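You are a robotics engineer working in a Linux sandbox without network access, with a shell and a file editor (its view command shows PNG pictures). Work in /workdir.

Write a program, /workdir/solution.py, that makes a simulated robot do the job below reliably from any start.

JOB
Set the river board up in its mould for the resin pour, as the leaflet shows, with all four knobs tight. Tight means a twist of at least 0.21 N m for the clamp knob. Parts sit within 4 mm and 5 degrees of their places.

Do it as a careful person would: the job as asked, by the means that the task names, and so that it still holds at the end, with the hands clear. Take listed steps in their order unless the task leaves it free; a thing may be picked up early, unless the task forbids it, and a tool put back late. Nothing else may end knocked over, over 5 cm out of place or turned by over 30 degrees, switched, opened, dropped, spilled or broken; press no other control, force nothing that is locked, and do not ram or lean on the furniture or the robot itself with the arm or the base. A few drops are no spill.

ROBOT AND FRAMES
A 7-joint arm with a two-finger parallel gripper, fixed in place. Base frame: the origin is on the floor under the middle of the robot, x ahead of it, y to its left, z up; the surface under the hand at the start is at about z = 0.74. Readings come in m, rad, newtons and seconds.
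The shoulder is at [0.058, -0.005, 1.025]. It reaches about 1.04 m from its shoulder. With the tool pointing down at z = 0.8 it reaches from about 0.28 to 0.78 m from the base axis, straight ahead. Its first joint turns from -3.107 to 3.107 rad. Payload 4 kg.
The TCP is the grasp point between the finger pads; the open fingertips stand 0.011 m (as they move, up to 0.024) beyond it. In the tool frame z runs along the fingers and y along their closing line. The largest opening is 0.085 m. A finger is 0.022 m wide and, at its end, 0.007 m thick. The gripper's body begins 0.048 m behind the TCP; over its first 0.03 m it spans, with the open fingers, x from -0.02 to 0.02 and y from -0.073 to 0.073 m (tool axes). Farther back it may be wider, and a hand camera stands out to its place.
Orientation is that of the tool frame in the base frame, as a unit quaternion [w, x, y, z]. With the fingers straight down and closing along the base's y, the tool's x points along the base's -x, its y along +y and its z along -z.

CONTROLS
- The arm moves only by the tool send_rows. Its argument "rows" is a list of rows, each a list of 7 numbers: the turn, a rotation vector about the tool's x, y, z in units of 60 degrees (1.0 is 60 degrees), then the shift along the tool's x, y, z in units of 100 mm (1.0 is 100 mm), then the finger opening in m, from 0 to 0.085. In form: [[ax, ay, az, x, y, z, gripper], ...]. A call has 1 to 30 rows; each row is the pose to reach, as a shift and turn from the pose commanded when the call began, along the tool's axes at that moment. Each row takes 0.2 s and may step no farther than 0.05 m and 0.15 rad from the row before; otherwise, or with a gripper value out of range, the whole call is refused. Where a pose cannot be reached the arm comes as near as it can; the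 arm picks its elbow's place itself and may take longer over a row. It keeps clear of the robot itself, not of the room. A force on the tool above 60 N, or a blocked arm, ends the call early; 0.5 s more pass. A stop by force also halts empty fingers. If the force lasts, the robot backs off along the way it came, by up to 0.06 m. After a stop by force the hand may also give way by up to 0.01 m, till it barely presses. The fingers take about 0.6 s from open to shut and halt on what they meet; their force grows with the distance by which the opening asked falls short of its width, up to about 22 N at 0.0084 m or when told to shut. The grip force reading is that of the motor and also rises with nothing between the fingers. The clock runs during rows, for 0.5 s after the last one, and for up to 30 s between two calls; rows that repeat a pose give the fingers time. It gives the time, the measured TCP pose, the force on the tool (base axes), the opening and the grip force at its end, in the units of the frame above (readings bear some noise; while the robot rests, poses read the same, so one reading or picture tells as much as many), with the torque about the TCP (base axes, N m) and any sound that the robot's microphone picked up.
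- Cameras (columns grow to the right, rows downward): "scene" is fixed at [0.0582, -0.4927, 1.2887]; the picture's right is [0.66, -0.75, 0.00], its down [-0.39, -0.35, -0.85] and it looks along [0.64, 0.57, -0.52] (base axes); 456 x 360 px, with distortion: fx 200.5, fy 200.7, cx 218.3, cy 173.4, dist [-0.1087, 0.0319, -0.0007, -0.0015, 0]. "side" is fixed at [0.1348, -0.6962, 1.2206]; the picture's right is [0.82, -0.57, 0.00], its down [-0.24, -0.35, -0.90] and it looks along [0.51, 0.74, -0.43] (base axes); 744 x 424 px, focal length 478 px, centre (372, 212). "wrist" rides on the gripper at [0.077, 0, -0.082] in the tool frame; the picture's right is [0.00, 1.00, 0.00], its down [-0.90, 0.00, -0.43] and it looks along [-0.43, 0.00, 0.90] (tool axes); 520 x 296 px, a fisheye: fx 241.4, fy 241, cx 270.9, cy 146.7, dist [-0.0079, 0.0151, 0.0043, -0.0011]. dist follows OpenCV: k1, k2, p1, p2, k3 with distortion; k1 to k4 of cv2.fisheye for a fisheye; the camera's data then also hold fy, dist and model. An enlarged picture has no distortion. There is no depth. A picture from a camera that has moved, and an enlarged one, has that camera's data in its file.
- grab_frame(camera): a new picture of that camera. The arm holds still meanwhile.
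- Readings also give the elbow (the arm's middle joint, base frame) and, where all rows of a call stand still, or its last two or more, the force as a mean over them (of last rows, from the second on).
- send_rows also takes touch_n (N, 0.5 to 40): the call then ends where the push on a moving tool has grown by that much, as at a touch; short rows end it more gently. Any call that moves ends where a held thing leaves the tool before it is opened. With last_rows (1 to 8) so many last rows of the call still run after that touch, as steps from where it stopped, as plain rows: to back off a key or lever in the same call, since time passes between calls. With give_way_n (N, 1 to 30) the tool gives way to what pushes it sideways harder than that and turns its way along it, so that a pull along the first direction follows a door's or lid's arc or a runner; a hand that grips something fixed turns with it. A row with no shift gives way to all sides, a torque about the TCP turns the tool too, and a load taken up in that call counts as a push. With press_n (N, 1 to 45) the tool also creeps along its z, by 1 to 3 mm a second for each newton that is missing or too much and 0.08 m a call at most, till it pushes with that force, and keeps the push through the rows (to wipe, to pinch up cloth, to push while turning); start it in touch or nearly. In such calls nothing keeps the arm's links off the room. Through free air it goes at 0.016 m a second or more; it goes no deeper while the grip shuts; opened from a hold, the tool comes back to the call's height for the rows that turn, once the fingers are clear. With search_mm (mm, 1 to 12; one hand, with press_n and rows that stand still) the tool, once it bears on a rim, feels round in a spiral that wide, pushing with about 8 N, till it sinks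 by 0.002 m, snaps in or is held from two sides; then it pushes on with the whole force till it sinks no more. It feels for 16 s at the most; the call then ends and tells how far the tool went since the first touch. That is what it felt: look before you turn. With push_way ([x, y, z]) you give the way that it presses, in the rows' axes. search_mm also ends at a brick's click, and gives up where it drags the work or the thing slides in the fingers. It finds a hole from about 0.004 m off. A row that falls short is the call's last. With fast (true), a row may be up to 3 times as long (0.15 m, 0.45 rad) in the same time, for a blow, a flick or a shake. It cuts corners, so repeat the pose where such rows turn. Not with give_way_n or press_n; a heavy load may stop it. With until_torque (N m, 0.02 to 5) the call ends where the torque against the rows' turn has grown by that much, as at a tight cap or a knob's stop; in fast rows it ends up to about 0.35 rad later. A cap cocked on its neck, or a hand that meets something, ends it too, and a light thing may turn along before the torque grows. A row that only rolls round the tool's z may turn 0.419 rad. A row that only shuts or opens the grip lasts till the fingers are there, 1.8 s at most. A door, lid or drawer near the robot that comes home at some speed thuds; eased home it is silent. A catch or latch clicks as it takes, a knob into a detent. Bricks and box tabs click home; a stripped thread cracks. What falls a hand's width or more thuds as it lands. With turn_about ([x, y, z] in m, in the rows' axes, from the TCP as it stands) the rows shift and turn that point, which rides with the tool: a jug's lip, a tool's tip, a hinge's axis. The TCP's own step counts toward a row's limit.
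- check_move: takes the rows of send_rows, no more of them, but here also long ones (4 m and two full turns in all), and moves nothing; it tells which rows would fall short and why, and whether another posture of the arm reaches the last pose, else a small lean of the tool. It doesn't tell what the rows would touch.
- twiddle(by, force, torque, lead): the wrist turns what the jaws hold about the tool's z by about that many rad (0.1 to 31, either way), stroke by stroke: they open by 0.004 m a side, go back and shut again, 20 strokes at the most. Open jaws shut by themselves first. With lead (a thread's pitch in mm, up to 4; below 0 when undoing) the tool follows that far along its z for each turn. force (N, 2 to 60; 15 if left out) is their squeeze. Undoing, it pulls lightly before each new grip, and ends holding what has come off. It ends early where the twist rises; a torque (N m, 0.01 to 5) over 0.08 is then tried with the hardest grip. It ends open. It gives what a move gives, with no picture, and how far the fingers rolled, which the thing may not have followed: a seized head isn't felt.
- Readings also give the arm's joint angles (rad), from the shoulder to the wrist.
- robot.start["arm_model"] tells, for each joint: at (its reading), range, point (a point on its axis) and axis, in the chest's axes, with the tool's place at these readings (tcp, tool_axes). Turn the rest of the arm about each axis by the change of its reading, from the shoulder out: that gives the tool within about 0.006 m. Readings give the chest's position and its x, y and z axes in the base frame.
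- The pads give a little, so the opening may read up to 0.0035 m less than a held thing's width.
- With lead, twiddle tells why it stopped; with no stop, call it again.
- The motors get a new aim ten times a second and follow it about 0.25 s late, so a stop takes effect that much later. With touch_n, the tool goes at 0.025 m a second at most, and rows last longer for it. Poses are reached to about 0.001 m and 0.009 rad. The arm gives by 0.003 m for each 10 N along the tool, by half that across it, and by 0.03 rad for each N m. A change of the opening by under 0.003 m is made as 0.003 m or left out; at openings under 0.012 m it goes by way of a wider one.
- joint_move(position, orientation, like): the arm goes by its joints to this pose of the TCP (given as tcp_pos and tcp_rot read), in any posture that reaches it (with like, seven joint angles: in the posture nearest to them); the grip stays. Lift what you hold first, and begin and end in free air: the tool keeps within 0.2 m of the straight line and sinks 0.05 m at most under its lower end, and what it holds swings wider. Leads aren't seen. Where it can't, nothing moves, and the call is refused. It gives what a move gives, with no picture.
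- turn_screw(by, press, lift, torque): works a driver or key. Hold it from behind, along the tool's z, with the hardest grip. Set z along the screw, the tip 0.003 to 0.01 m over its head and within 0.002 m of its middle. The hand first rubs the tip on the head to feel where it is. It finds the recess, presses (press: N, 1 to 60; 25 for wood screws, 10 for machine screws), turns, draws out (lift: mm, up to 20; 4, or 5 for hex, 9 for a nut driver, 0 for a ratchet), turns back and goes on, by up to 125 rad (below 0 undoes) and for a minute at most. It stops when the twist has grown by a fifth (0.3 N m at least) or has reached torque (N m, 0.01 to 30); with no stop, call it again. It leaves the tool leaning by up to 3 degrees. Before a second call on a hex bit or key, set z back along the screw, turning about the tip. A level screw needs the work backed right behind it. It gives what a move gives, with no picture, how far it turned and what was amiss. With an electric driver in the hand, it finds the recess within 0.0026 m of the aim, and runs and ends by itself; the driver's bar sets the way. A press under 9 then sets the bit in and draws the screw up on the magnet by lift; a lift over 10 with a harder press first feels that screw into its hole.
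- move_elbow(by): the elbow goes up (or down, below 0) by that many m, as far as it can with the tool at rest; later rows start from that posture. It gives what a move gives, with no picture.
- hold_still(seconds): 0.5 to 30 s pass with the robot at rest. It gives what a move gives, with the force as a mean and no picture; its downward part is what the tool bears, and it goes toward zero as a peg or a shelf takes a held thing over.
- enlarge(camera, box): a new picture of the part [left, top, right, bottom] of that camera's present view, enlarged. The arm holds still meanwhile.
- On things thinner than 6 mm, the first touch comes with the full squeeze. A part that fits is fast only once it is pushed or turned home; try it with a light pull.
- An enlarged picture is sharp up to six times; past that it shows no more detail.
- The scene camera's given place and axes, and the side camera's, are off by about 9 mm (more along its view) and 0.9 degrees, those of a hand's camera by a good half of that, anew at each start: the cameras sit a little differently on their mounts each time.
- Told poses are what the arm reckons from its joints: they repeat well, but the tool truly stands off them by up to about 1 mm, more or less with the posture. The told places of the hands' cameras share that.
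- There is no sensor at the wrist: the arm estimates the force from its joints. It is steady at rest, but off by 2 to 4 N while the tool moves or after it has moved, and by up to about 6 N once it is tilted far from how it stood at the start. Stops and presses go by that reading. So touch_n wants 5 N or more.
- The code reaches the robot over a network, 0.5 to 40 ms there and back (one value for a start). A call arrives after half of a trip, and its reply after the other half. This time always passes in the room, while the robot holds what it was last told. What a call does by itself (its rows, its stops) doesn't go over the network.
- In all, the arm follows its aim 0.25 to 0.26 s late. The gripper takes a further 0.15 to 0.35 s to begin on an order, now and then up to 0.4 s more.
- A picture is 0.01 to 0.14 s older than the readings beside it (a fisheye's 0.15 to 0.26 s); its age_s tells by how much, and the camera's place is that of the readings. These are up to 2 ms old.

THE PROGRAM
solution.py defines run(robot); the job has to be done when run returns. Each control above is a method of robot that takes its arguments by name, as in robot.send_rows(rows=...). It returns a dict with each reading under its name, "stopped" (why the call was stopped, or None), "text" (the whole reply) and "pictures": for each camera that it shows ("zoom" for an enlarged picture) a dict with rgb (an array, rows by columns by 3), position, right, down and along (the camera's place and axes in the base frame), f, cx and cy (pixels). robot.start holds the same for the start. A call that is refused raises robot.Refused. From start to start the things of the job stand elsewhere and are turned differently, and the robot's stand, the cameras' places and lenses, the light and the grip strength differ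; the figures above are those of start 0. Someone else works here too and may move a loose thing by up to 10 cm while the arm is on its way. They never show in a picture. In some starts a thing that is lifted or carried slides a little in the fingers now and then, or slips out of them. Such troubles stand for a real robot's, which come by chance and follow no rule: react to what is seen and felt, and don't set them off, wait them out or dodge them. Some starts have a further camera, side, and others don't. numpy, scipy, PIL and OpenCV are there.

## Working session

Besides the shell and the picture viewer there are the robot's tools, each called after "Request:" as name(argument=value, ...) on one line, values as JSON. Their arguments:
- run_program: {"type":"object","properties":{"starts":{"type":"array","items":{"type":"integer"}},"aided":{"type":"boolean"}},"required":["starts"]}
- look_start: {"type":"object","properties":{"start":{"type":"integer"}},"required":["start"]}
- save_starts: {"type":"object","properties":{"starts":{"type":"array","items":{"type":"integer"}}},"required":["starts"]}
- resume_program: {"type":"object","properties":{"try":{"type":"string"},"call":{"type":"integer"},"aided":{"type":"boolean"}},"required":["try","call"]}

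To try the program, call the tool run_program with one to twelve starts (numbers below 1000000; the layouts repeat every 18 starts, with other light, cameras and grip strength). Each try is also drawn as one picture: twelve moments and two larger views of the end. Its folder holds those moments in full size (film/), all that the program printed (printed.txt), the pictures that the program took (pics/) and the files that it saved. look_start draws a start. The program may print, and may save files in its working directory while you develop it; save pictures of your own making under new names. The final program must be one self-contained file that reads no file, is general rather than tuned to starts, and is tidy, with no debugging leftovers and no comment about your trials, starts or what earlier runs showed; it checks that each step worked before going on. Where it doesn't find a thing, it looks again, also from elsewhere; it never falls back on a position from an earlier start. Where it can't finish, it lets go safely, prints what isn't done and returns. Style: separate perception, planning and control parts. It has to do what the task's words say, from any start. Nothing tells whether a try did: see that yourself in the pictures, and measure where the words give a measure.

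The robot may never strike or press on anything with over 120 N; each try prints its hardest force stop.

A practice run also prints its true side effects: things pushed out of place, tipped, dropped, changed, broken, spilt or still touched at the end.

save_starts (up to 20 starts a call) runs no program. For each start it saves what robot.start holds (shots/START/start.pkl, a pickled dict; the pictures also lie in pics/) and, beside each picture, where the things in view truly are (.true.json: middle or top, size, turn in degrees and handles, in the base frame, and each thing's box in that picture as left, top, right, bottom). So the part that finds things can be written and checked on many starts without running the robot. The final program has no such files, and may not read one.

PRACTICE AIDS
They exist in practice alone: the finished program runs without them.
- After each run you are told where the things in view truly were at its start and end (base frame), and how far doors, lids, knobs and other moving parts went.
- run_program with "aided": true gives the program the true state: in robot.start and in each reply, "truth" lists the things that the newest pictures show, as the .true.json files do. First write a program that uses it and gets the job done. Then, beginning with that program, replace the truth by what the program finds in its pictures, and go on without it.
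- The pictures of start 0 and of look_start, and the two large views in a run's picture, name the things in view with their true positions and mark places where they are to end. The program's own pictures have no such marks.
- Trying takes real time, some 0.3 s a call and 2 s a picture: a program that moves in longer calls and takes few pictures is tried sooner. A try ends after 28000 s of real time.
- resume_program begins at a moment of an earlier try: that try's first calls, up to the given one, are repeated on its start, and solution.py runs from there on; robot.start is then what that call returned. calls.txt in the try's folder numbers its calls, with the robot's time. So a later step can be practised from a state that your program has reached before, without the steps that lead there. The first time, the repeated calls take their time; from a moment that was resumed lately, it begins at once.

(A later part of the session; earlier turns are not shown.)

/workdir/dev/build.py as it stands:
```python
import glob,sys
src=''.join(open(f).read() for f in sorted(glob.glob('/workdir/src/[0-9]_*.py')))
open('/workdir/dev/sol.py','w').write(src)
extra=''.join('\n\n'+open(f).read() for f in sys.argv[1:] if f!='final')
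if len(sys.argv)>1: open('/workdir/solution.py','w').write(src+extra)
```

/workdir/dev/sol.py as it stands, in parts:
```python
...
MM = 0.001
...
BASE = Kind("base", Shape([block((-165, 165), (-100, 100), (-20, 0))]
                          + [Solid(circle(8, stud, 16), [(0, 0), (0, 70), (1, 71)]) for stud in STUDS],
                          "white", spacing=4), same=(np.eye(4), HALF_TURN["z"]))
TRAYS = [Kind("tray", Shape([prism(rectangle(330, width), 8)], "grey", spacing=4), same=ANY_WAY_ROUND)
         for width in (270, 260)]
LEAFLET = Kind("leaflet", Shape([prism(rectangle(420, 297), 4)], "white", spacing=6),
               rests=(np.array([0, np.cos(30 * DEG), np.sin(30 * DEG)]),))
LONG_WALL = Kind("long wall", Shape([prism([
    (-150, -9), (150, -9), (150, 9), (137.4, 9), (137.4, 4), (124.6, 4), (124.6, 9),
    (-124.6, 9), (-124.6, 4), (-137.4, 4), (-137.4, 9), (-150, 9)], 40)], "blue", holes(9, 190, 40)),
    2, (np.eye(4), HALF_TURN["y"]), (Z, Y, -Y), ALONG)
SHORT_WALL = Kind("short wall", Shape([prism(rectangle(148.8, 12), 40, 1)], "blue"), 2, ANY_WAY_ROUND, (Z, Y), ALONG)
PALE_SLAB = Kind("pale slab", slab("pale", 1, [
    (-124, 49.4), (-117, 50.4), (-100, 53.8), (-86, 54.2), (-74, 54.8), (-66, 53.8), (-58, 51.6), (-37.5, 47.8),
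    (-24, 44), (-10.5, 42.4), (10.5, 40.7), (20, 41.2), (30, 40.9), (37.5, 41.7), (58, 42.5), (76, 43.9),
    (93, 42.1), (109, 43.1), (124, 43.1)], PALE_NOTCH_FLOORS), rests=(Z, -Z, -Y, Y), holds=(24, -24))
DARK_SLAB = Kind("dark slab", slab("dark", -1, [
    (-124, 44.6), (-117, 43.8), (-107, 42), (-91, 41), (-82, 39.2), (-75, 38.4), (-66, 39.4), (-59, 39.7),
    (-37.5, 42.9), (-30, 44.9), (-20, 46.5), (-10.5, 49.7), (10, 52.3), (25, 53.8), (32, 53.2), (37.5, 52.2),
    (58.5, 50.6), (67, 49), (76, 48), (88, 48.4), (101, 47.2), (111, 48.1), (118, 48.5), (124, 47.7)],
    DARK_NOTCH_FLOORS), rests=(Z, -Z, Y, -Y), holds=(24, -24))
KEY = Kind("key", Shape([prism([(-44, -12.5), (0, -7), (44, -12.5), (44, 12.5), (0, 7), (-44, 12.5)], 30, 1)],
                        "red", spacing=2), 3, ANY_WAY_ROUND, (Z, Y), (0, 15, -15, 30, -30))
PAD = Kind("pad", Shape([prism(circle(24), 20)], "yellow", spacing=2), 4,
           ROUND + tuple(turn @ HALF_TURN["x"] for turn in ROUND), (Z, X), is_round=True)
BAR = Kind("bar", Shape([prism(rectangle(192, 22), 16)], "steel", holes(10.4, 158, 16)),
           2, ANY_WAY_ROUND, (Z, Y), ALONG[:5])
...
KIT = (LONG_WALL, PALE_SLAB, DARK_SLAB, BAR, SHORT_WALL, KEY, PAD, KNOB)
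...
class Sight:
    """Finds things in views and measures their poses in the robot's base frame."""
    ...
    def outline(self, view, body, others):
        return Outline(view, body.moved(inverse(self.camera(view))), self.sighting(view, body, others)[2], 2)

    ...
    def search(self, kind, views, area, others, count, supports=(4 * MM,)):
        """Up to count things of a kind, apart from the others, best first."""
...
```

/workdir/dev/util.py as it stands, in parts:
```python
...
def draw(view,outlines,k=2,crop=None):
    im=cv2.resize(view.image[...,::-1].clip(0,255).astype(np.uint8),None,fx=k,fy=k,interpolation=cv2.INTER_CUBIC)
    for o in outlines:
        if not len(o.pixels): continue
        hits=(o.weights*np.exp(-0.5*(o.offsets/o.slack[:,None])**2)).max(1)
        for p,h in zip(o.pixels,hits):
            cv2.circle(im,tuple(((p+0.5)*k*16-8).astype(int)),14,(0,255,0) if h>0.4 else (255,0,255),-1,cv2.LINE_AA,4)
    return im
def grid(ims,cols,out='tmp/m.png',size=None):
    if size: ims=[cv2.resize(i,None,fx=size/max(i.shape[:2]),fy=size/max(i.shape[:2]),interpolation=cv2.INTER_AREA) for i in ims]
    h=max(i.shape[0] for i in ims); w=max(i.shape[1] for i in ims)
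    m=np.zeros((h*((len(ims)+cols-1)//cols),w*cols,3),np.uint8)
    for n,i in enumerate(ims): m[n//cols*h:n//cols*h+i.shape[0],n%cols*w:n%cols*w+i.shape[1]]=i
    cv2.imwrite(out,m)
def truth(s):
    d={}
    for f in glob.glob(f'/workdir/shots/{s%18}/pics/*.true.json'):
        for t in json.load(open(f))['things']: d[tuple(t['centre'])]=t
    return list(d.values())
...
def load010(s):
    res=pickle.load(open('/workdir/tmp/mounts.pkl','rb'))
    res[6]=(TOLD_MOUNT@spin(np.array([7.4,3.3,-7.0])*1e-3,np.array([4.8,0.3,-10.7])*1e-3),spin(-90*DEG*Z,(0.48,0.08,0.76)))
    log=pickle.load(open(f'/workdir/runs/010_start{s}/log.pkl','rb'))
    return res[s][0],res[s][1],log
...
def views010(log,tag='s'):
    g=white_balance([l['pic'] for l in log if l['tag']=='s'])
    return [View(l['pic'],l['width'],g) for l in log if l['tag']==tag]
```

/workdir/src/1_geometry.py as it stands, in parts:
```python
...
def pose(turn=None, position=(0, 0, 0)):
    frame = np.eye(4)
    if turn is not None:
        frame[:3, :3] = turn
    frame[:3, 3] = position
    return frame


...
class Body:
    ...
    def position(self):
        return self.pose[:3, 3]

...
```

```bash
cd /workdir && cat dev/exp_survey.py; cat shots/1/pics/000_scene.true.json | head -c 2500; ls runs; ls shots/1 shots/1/pics start0/pics
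```

```text
def run(robot):
    import builtins
    a=A(robot); pr=builtins.print
    out=open('log.txt','w'); builtins.print=lambda *x,**k: pr(*x,file=out)
    try:
        def campose(az,r,z,pitch,yaw=0):
            R=down(az+yaw,pitch); c=np.array([0.06+r*np.cos(az),r*np.sin(az),z])
            return pose(R,c-R@MOUNT[:3,3])
        def shot(box,tag):
            a.still(0.6)
            r=robot.enlarge(camera='wrist',box=box)
            a.log.append(dict(tag=tag,pic=r['pictures']['zoom'],T=a.T.copy(),C=a.C.copy(),q=a.q.copy(),width=a.last['width']))
        first=True
        for az,r,p in [(-35,.47,10),(-42,.66,18),(-12,.66,18),(18,.66,18),(48,.66,18),(45,.47,10),(5,.47,10)]:
            T=campose(np.radians(az),r,1.19,np.radians(p))
            if first: a.jump(T); first=False
            else: a.go(T)
            shot([140,0,400,190],'s')
        b=[t for t in robot.start['truth'] if t['name']=='mould base'][0]
        P=np.array(b['centre']); P[2]=0.76; yaw=np.radians(b['yaw'])
        if abs(yaw)<0.5: yaw-=np.pi/2
        a.jump(a.view(P,0.33,yaw+np.pi/2,0.0,0.2)); shot([140,0,400,200],'b')
        a.go(a.view(P,0.29,yaw+np.pi,0.1,0.15)); shot([140,0,400,220],'b')
        a.go(a.view(P,0.29,yaw+np.pi/2,0.3,0.2)); shot([110,0,430,240],'b')
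        a.go(a.view(P,0.29,yaw,0.1,0.15)); shot([140,0,400,220],'b')
        a.go(pose(down(yaw),P+down(yaw)[:,0]*0.07+[0,0,0.12])); shot([130,60,410,296],'f')
        a.go(a.C,g=0.03,hold=3); shot([150,60,390,296],'f')
        if int(abs(P[0])*1000)%3==0:
            a.go(a.C,g=0.055,hold=3); shot([150,60,390,296],'f')
            a.go(a.C,g=0.014,hold=3); shot([150,60,390,296],'f')
    finally:
        a.save(); builtins.print=pr; out.close()
{"time_s": 0.0, "things": [{"name": "mould base", "centre": [0.63, 0.03, 0.785], "size": [0.33, 0.2, 0.091], "yaw": -90.0, "tilt": 0, "foot_top_z": [0.74, 0.831], "box": [129, 149, 220, 218]}, {"name": "long mould wall", "centre": [0.574, 0.458, 0.768], "size": [0.3, 0.018, 0.04], "yaw": 2.0, "tilt": 0, "foot_top_z": [0.748, 0.788], "box": [80, 135, 141, 163]}, {"name": "short mould wall", "centre": [0.681, -0.287, 0.768], "size": [0.012, 0.149, 0.04], "yaw": -90.0, "tilt": 0, "foot_top_z": [0.748, 0.788], "box": [225, 198, 259, 231]}, {"name": "hold-down bar", "centre": [0.661, -0.177, 0.756], "size": [0.022, 0.192, 0.016], "yaw": -90.0, "tilt": 0, "foot_top_z": [0.748, 0.764], "box": [190, 188, 236, 220]}, {"name": "long mould wall", "centre": [0.575, 0.409, 0.768], "size": [0.3, 0.018, 0.04], "yaw": 2.0, "tilt": 0, "foot_top_z": [0.748, 0.788], "box": [83, 137, 146, 167]}, {"name": "short mould wall", "centre": [0.681, -0.342, 0.768], "size": [0.012, 0.149, 0.04], "yaw": -90.0, "tilt": 0, "foot_top_z": [0.748, 0.788], "box": [238, 206, 273, 241]}, {"name": "hold-down bar", "centre": [0.661, -0.232, 0.756], "size": [0.022, 0.192, 0.016], "yaw": -90.0, "tilt": 0, "foot_top_z": [0.748, 0.764], "box": [202, 195, 247, 229]}, {"name": "dark wood slab", "centre": [0.577, 0.348, 0.758], "size": [0.248, 0.054, 0.02], "yaw": 2.0, "tilt":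 0, "foot_top_z": [0.748, 0.768], "box": [95, 145, 150, 172]}, {"name": "pale wood slab", "centre": [0.579, 0.253, 0.758], "size": [0.248, 0.055, 0.02], "yaw": 2.0, "tilt": 0, "foot_top_z": [0.748, 0.768], "box": [103, 151, 160, 180]}, {"name": "bow-tie key", "centre": [0.425, -0.128, 0.752], "size": [0.025, 0.088, 0.03], "yaw": 120.0, "tilt": 90, "foot_top_z": [0.74, 0.765], "box": [134, 217, 157, 246]}, {"name": "bow-tie key", "centre": [0.49, -0.233, 0.763], "size": [0.025, 0.088, 0.03], "yaw": -90.0, "tilt": 0, "foot_top_z": [0.748, 0.778], "box": [168, 223, 199, 251]}, {"name": "bow-tie key", "centre": [0.49, -0.288, 0.763], "size": [0.025, 0.088, 0.03], "yaw": -90.0, "tilt": 0, "foot_top_z": [0.748, 0.778], "box": [179, 234, 211, 264]}, {"name": "pressure pad", "centre": [0.741, -0.401, 0.758], "size": [0.024, 0.024, 0.02], "yaw": -90.0, "tilt": 0, "foot_top_z": [0.748, 0.768], "box": [279, 219, 287, 230]}, {"name": "pressure pad", "centre": [0.702, -0.449, 0.752], "size": [0.024, 0.024, 0.02], "yaw": -176.0, "tilt": 91, "foot_top_z": [0.736, 0.768], "box": [284, 237, 294, 247]}, {"name": "pressure pad", "centre": [0.631, -0002_start0
003_start0
004_start1
005_start6
006_start6
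007_start6
007_start7
008_start10
008_start11
008_start13
008_start4
008_start6
008_start7
009_start1
009_start13
010_start1
010_start10
010_start13
010_start14
010_start16
010_start2
010_start5
010_start6
shots/1:
pics
start.pkl

shots/1/pics:
000_scene.json
000_scene.png
000_scene.true.json
000_side.json
000_side.png
000_side.true.json
000_wrist.json
000_wrist.png
000_wrist.true.json

start0/pics:
000_scene.json
000_scene.png
000_side.json
000_side.png
000_wrist.json
000_wrist.png
```

View /workdir/start0/pics/000_side.png

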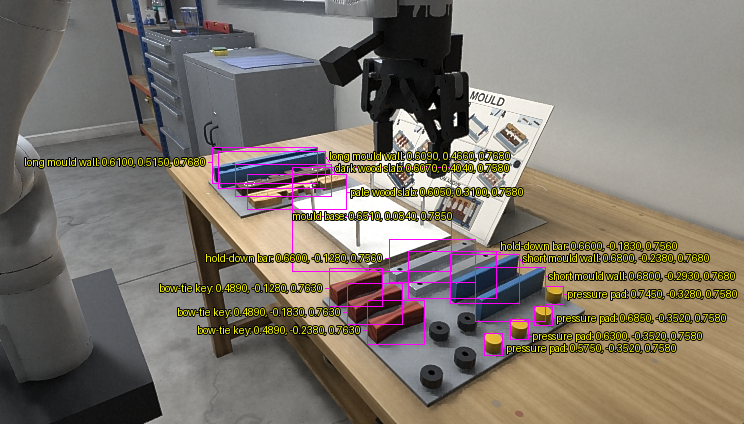

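```bash
cd /workdir && cat > dev/t6.py <<'EOF'
from util import *
names={'long mould wall':LONG_WALL,'short mould wall':SHORT_WALL,'pale wood slab':PALE_SLAB,'dark wood slab':DARK_SLAB,'bow-tie key':KEY,'pressure pad':PAD,'hold-down bar':BAR,'mould base':BASE}
ims=[]
mounts=pickle.load(open('tmp/mounts2.pkl','rb'))
for s in map(int,sys.argv[1:]):
    M,B,log=load010(s); V=views010(log); M=mounts[s][0]
    S=Sight(0.74); S.mount=M; things=[]; line=''
    for k in (BASE,LEAFLET,*TRAYS,*KIT):
        t0=time.time()
        F=S.search(k,V,((0.15,-0.55),(0.95,0.85)),things,k.count,(4*MM,) if k in KIT else (0,)); things+=F
        line+=f'\n {k.name} {time.time()-t0:.1f}s'
        for f in F:
            tr=[t for t in truth(s) if names[t['name']] is k]
            tilt=np.degrees(np.arccos(abs(f.pose[2,2])))
            if tr:
                t=min(tr,key=lambda t:np.linalg.norm(f.position[:2]-t['centre'][:2])); e=np.linalg.norm(f.position-t['centre'])*1000 if k is not BASE else 0
                line+=f' [{f.quality:.2f} e{e:.0f} t{tilt:.0f}/{min(t["tilt"],180-t["tilt"]):.0f}]'
            else: line+=f' [{f.quality:.2f} {f.position.round(3)} t{tilt:.0f}]'
    print(s,line)
    for v in (V[0],V[1],V[2],V[3],V[4],V[6]): ims.append(draw(v,[S.outline(v,t,things) for t in things]))
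grid(ims[:6],3,size=660)
EOF
python dev/t6.py 1 2
```

```text
1 
 base 1.5s [0.75 e0 t0/0]
 leaflet 0.8s [0.85 [0.866 0.101 0.872] t60]
 tray 1.3s [0.47 [ 0.601 -0.289  0.742] t0]
 tray 1.3s [0.40 [0.576 0.347 0.743] t0]
 long wall 4.8s [0.74 e1 t0/0] [0.72 e1 t0/0]
 pale slab 3.3s [0.64 e6 t0/0]
 dark slab 2.3s [0.69 e4 t0/0]
 bar 4.6s [0.69 e218 t90/0] [0.59 e1 t0/0]
 short wall 1.2s [0.64 e1 t0/0] [0.63 e0 t0/0]
 key 2.5s [0.73 e1 t90/90] [0.63 e1 t0/0] [0.61 e1 t0/0]
 pad 2.7s [0.66 e1 t0/0] [0.63 e1 t0/0] [0.63 e1 t0/0] [0.54 e1 t90/89]
 knob 6.2s [0.69 [ 0.461 -0.342  0.761] t0] [0.64 [ 0.484 -0.416  0.761] t0] [0.62 [ 0.573 -0.273  0.76 ] t0] [0.50 [0.186 0.22  0.755] t79]
2 
 base 1.5s [0.66 e0 t0/0]
 leaflet 1.3s [0.80 [0.769 0.13  0.873] t60]
 tray 1.4s [0.48 [0.482 0.453 0.742] t0]
 tray 1.2s [0.47 [0.161 0.396 0.745] t0]
 long wall 2.9s [0.80 e1 t0/0] [0.77 e1 t0/0]
 pale slab 3.0s [0.78 e4 t0/0]
 dark slab 2.2s [0.73 e5 t0/0]
 bar 2.3s [0.70 e0 t3/0] [0.65 e2 t0/0]
 short wall 2.5s [0.68 e2 t0/0] [0.49 e2 t0/0]
 key 1.2s [0.75 e1 t1/0] [0.70 e1 t1/0] [0.64 e1 t3/0]
 pad 1.8s [0.75 e1 t5/0] [0.68 e1 t2/0] [0.64 e1 t21/25] [0.62 e2 t0/0]
 knob 6.3s [0.76 [ 0.421 -0.286  0.761] t5] [0.71 [ 0.475 -0.195  0.761] t6] [0.56 [ 0.18  -0.147  0.755] t90] [0.55 [ 0.284 -0.235  0.761] t73]
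```

View /workdir/tmp/m.png

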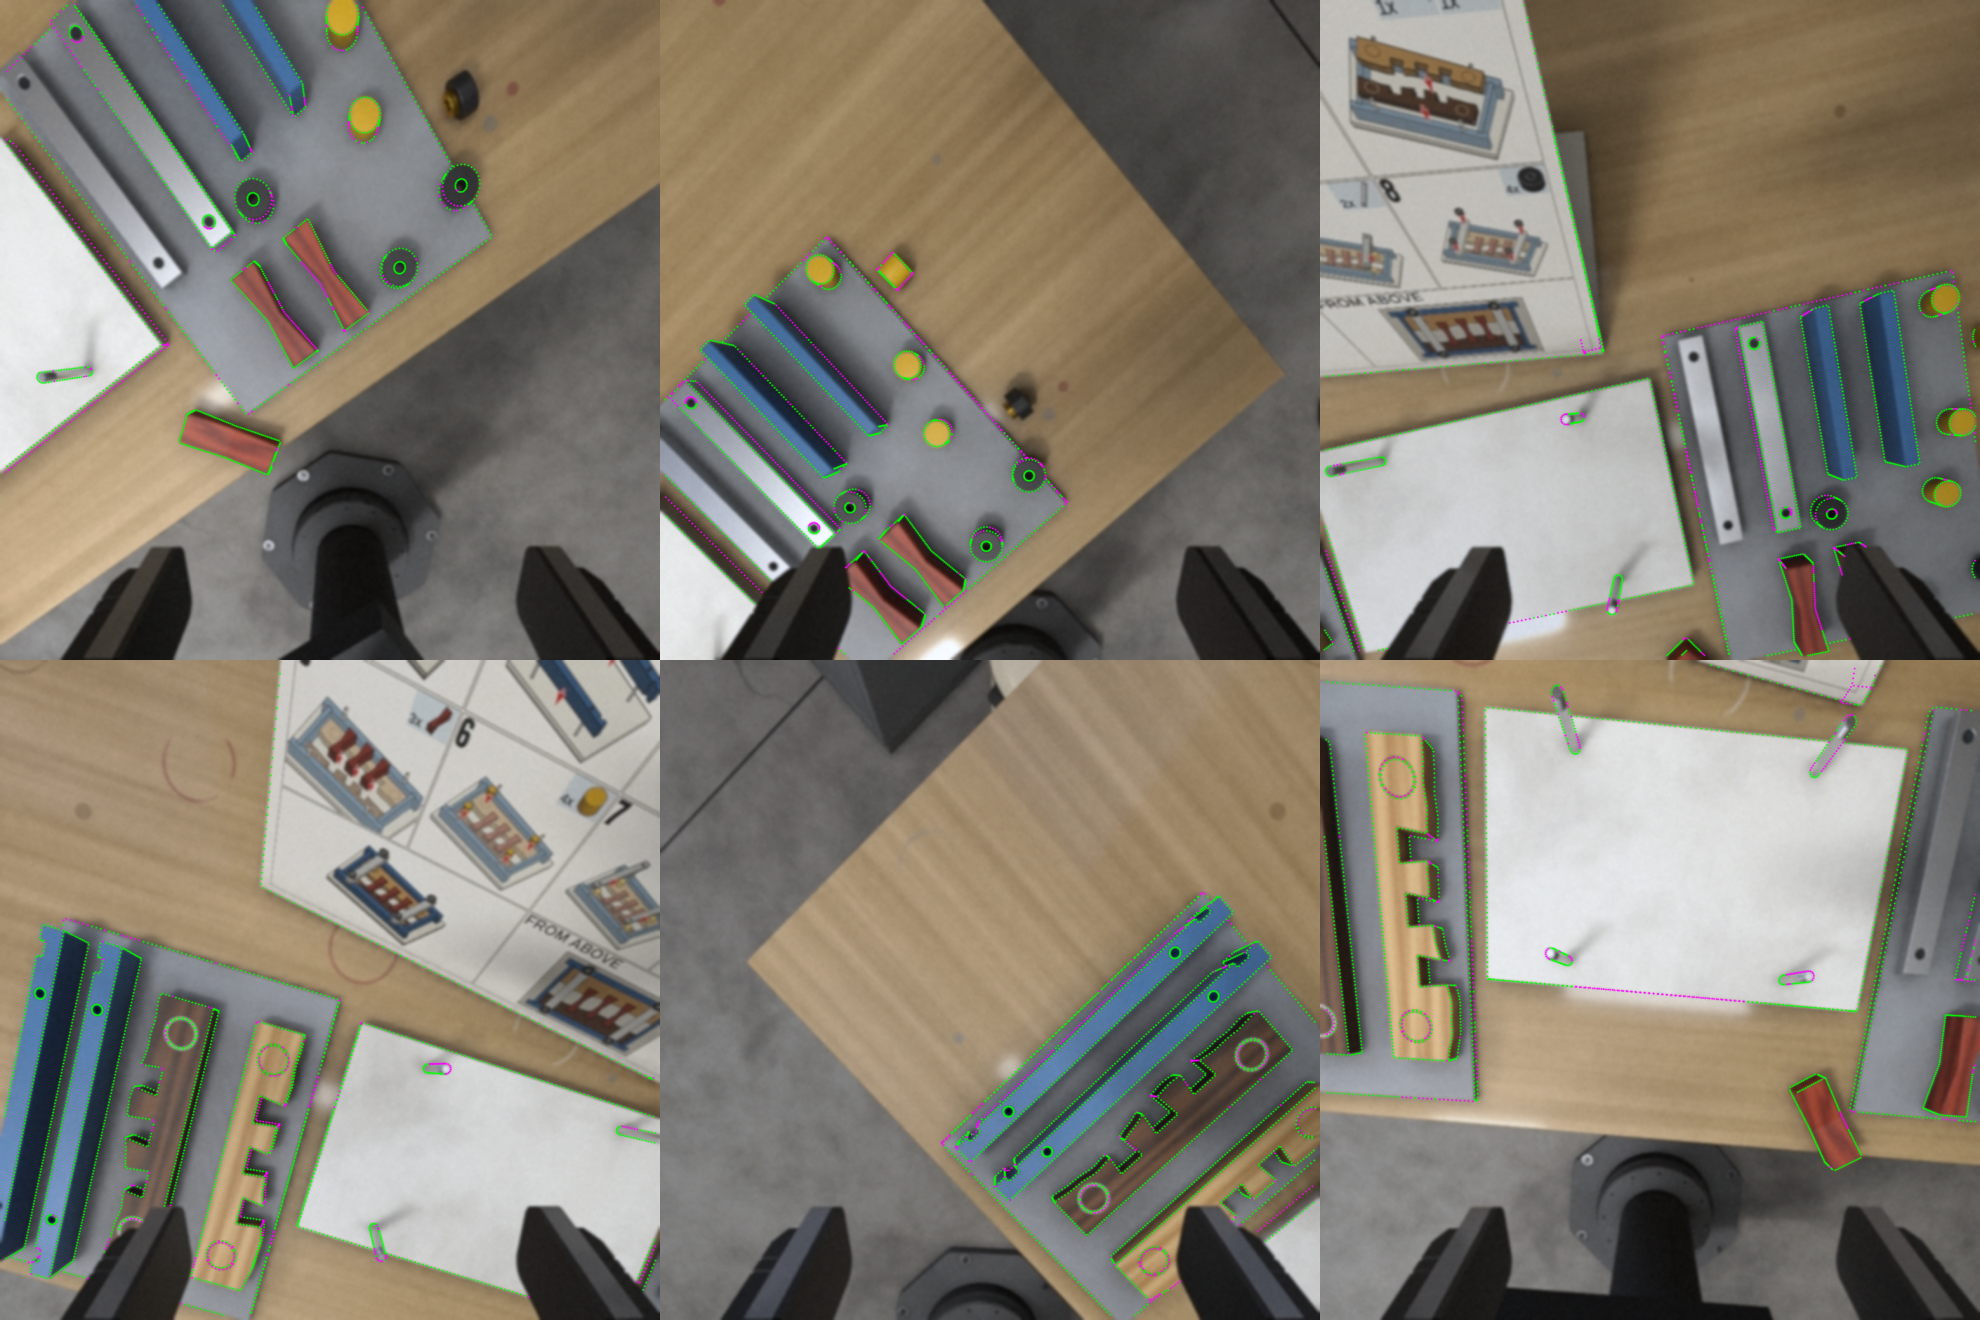

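```bash
cd /workdir && python - <<'EOF'
import pickle,numpy as np
np.set_printoptions(precision=4,suppress=True,linewidth=200)
s=pickle.load(open('shots/1/start.pkl','rb'))
print(s.keys())
m=s['arm_model']
for k,v in m.items(): print(k, np.array(v) if not isinstance(v,str) else v)
print(s['chest position'],s['chest axes'],s['joint angles'],s['tcp_pos'],s['tcp_rot'],s['elbow'])
for i in range(18):
    s=pickle.load(open(f'shots/{i}/start.pkl','rb')); print(i,s['tcp_pos'],s['joint angles'],s['arm_model']['point'][0], s['chest position'])
EOF
tail -5 runs/010_start1/calls.txt | cut -c1-400
```

```text
dict_keys(['stopped', 'text', 'clock', 'tcp_pos', 'tcp_rot', 'contact_force', 'torque', 'width', 'finger_force', 'joint angles', 'elbow', 'chest position', 'chest axes', 'pictures', 'arm_model'])
at [-0.3639  0.3718 -1.0085  1.402   0.3115  1.5362  2.5185]
range [[-3.0543  3.0543]
 [-2.1991  2.1991]
 [-3.0543  3.0543]
 [ 0.0349  2.5307]
 [-3.0543  3.0543]
 [-2.042   2.042 ]
 [-3.0543  3.0543]]
point [[ 0.06    0.     -0.1284]
 [ 0.0581 -0.005   0.    ]
 [ 0.1272 -0.0382  0.196 ]
 [ 0.1952 -0.0604  0.394 ]
 [ 0.3608  0.0661  0.3887]
 [ 0.4467  0.1281  0.3851]
 [ 0.4465  0.1284  0.2176]]
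axis [[ 0.      0.      1.    ]
 [ 0.3559  0.9345  0.    ]
 [-0.3395  0.1293 -0.9317]
 [-0.5468  0.7788  0.3074]
 [-0.8115 -0.5834  0.0344]
 [-0.5837  0.812   0.0011]
 [ 0.0006 -0.001   1.    ]]
slides [False False False False False False False]
tcp [0.4464 0.1285 0.0756]
tool_axes [[-1.     -0.0002  0.0006]
 [-0.0002  1.      0.001 ]
 [-0.0006  0.001  -1.    ]]
[0.0001, -0.0001, 1.0248] [[1.0, 0.0004, 0.0], [-0.0004, 1.0, 0.0], [0.0, 0.0, 1.0]] [-0.365, 0.372, -1.009, 1.401, 0.311, 1.536, 2.519] [0.4462, 0.1286, 1.1002] [0.0, 0.0, 1.0, 0.001] [0.195, -0.0602, 1.4192]
0 [0.4448, -0.3114, 1.0542] [-0.431, 0.464, 0.424, 1.257, -0.188, 1.461, -2.306] [0.06, 0.0, -0.1284] [0.0, -0.0, 1.0247]
1 [0.4462, 0.1286, 1.1002] [-0.365, 0.372, -1.009, 1.401, 0.311, 1.536, 2.519] [0.06, 0.0, -0.1284] [0.0001, -0.0001, 1.0248]
2 [0.4595, 0.0197, 1.0476] [-0.796, 0.792, -1.689, 1.566, 0.791, 1.658, 2.286] [0.06, 0.0, -0.1284] [-0.0, 0.0001, 1.0249]
3 [0.2776, 0.3172, 1.0733] [0.932, 0.18, -0.042, 1.571, 0.007, 1.391, 2.168] [0.06, 0.0, -0.1284] [0.0, -0.0, 1.0248]
4 [0.5071, -0.0187, 1.0257] [-0.778, 0.864, -1.595, 1.464, 0.869, 1.658, 2.412] [0.06, 0.0, -0.1284] [0.0001, -0.0001, 1.0249]
5 [0.3452, 0.2644, 1.0133] [0.639, 0.23, -0.131, 1.705, 0.03, 1.203, 2.363] [0.06, 0.0, -0.1284] [-0.0, 0.0, 1.0249]
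6 [0.4516, 0.0861, 1.0553] [-0.553, 0.429, -1.136, 1.543, 0.393, 1.419, 2.534] [0.06, 0.0, -0.1284] [0.0, -0.0001, 1.0248]
7 [0.472, -0.0099, 1.0772] [0.89, 0.595, 1.597, 1.51, -0.599, 1.634, -2.473] [0.06, 0.0, -0.1284] [0.0001, -0.0001, 1.0249]
8 [0.4158, 0.1963, 1.1118] [0.117, 0.26, -0.52, 1.382, 0.129, 1.532, 2.513] [0.06, 0.0, -0.1284] [-0.0, 0.0, 1.025]
9 [0.4526, 0.0786, 1.0787] [-0.576, 0.417, -1.154, 1.484, 0.38, 1.487, 2.567] [0.06, 0.0, -0.1284] [-0.0, -0.0001, 1.0249]
10 [0.2921, 0.3557, 1.0274] [0.958, 0.298, -0.044, 1.564, 0.014, 1.279, 2.14] [0.06, 0.0, -0.1284] [0.0001, 0.0, 1.0248]
11 [0.3664, 0.2071, 1.1003] [0.232, 0.161, -0.429, 1.524, 0.066, 1.471, 2.478] [0.06, 0.0, -0.1284] [-0.0, -0.0002, 1.0245]
12 [0.3434, 0.306, 1.1099] [0.911, 0.243, 0.122, 1.372, -0.03, 1.525, 2.351] [0.06, 0.0, -0.1284] [-0.0001, -0.0, 1.0247]
13 [0.4567, 0.0506, 1.0467] [-0.635, 0.426, -1.114, 1.569, 0.386, 1.389, 2.628] [0.06, 0.0, -0.1284] [-0.0001, 0.0001, 1.0247]
14 [0.3189, 0.2761, 1.0322] [0.799, 0.188, -0.017, 1.695, 0.003, 1.257, 2.327] [0.06, 0.0, -0.1284] [0.0, -0.0, 1.0249]
15 [0.3504, 0.3091, 1.019] [0.808, 0.302, -0.007, 1.587, 0.002, 1.253, 2.327] [0.06, 0.0, -0.1284] [-0.0001, 0.0001, 1.0249]
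16 [0.3027, 0.3182, 1.1097] [0.915, 0.206, -0.002, 1.419, 0.002, 1.517, 2.225] [0.06, 0.0, -0.1284] [0.0002, -0.0, 1.0249]
17 [0.4486, 0.1009, 1.1176] [-0.494, 0.389, -1.129, 1.368, 0.351, 1.597, 2.548] [0.06, 0.0, -0.1284] [-0.0001, 0.0001, 1.0248]
41 54.7 s hold_still
42 54.7 s enlarge
43 56.5 s send_rows
44 57.6 s hold_still
45 57.6 s enlarge
```

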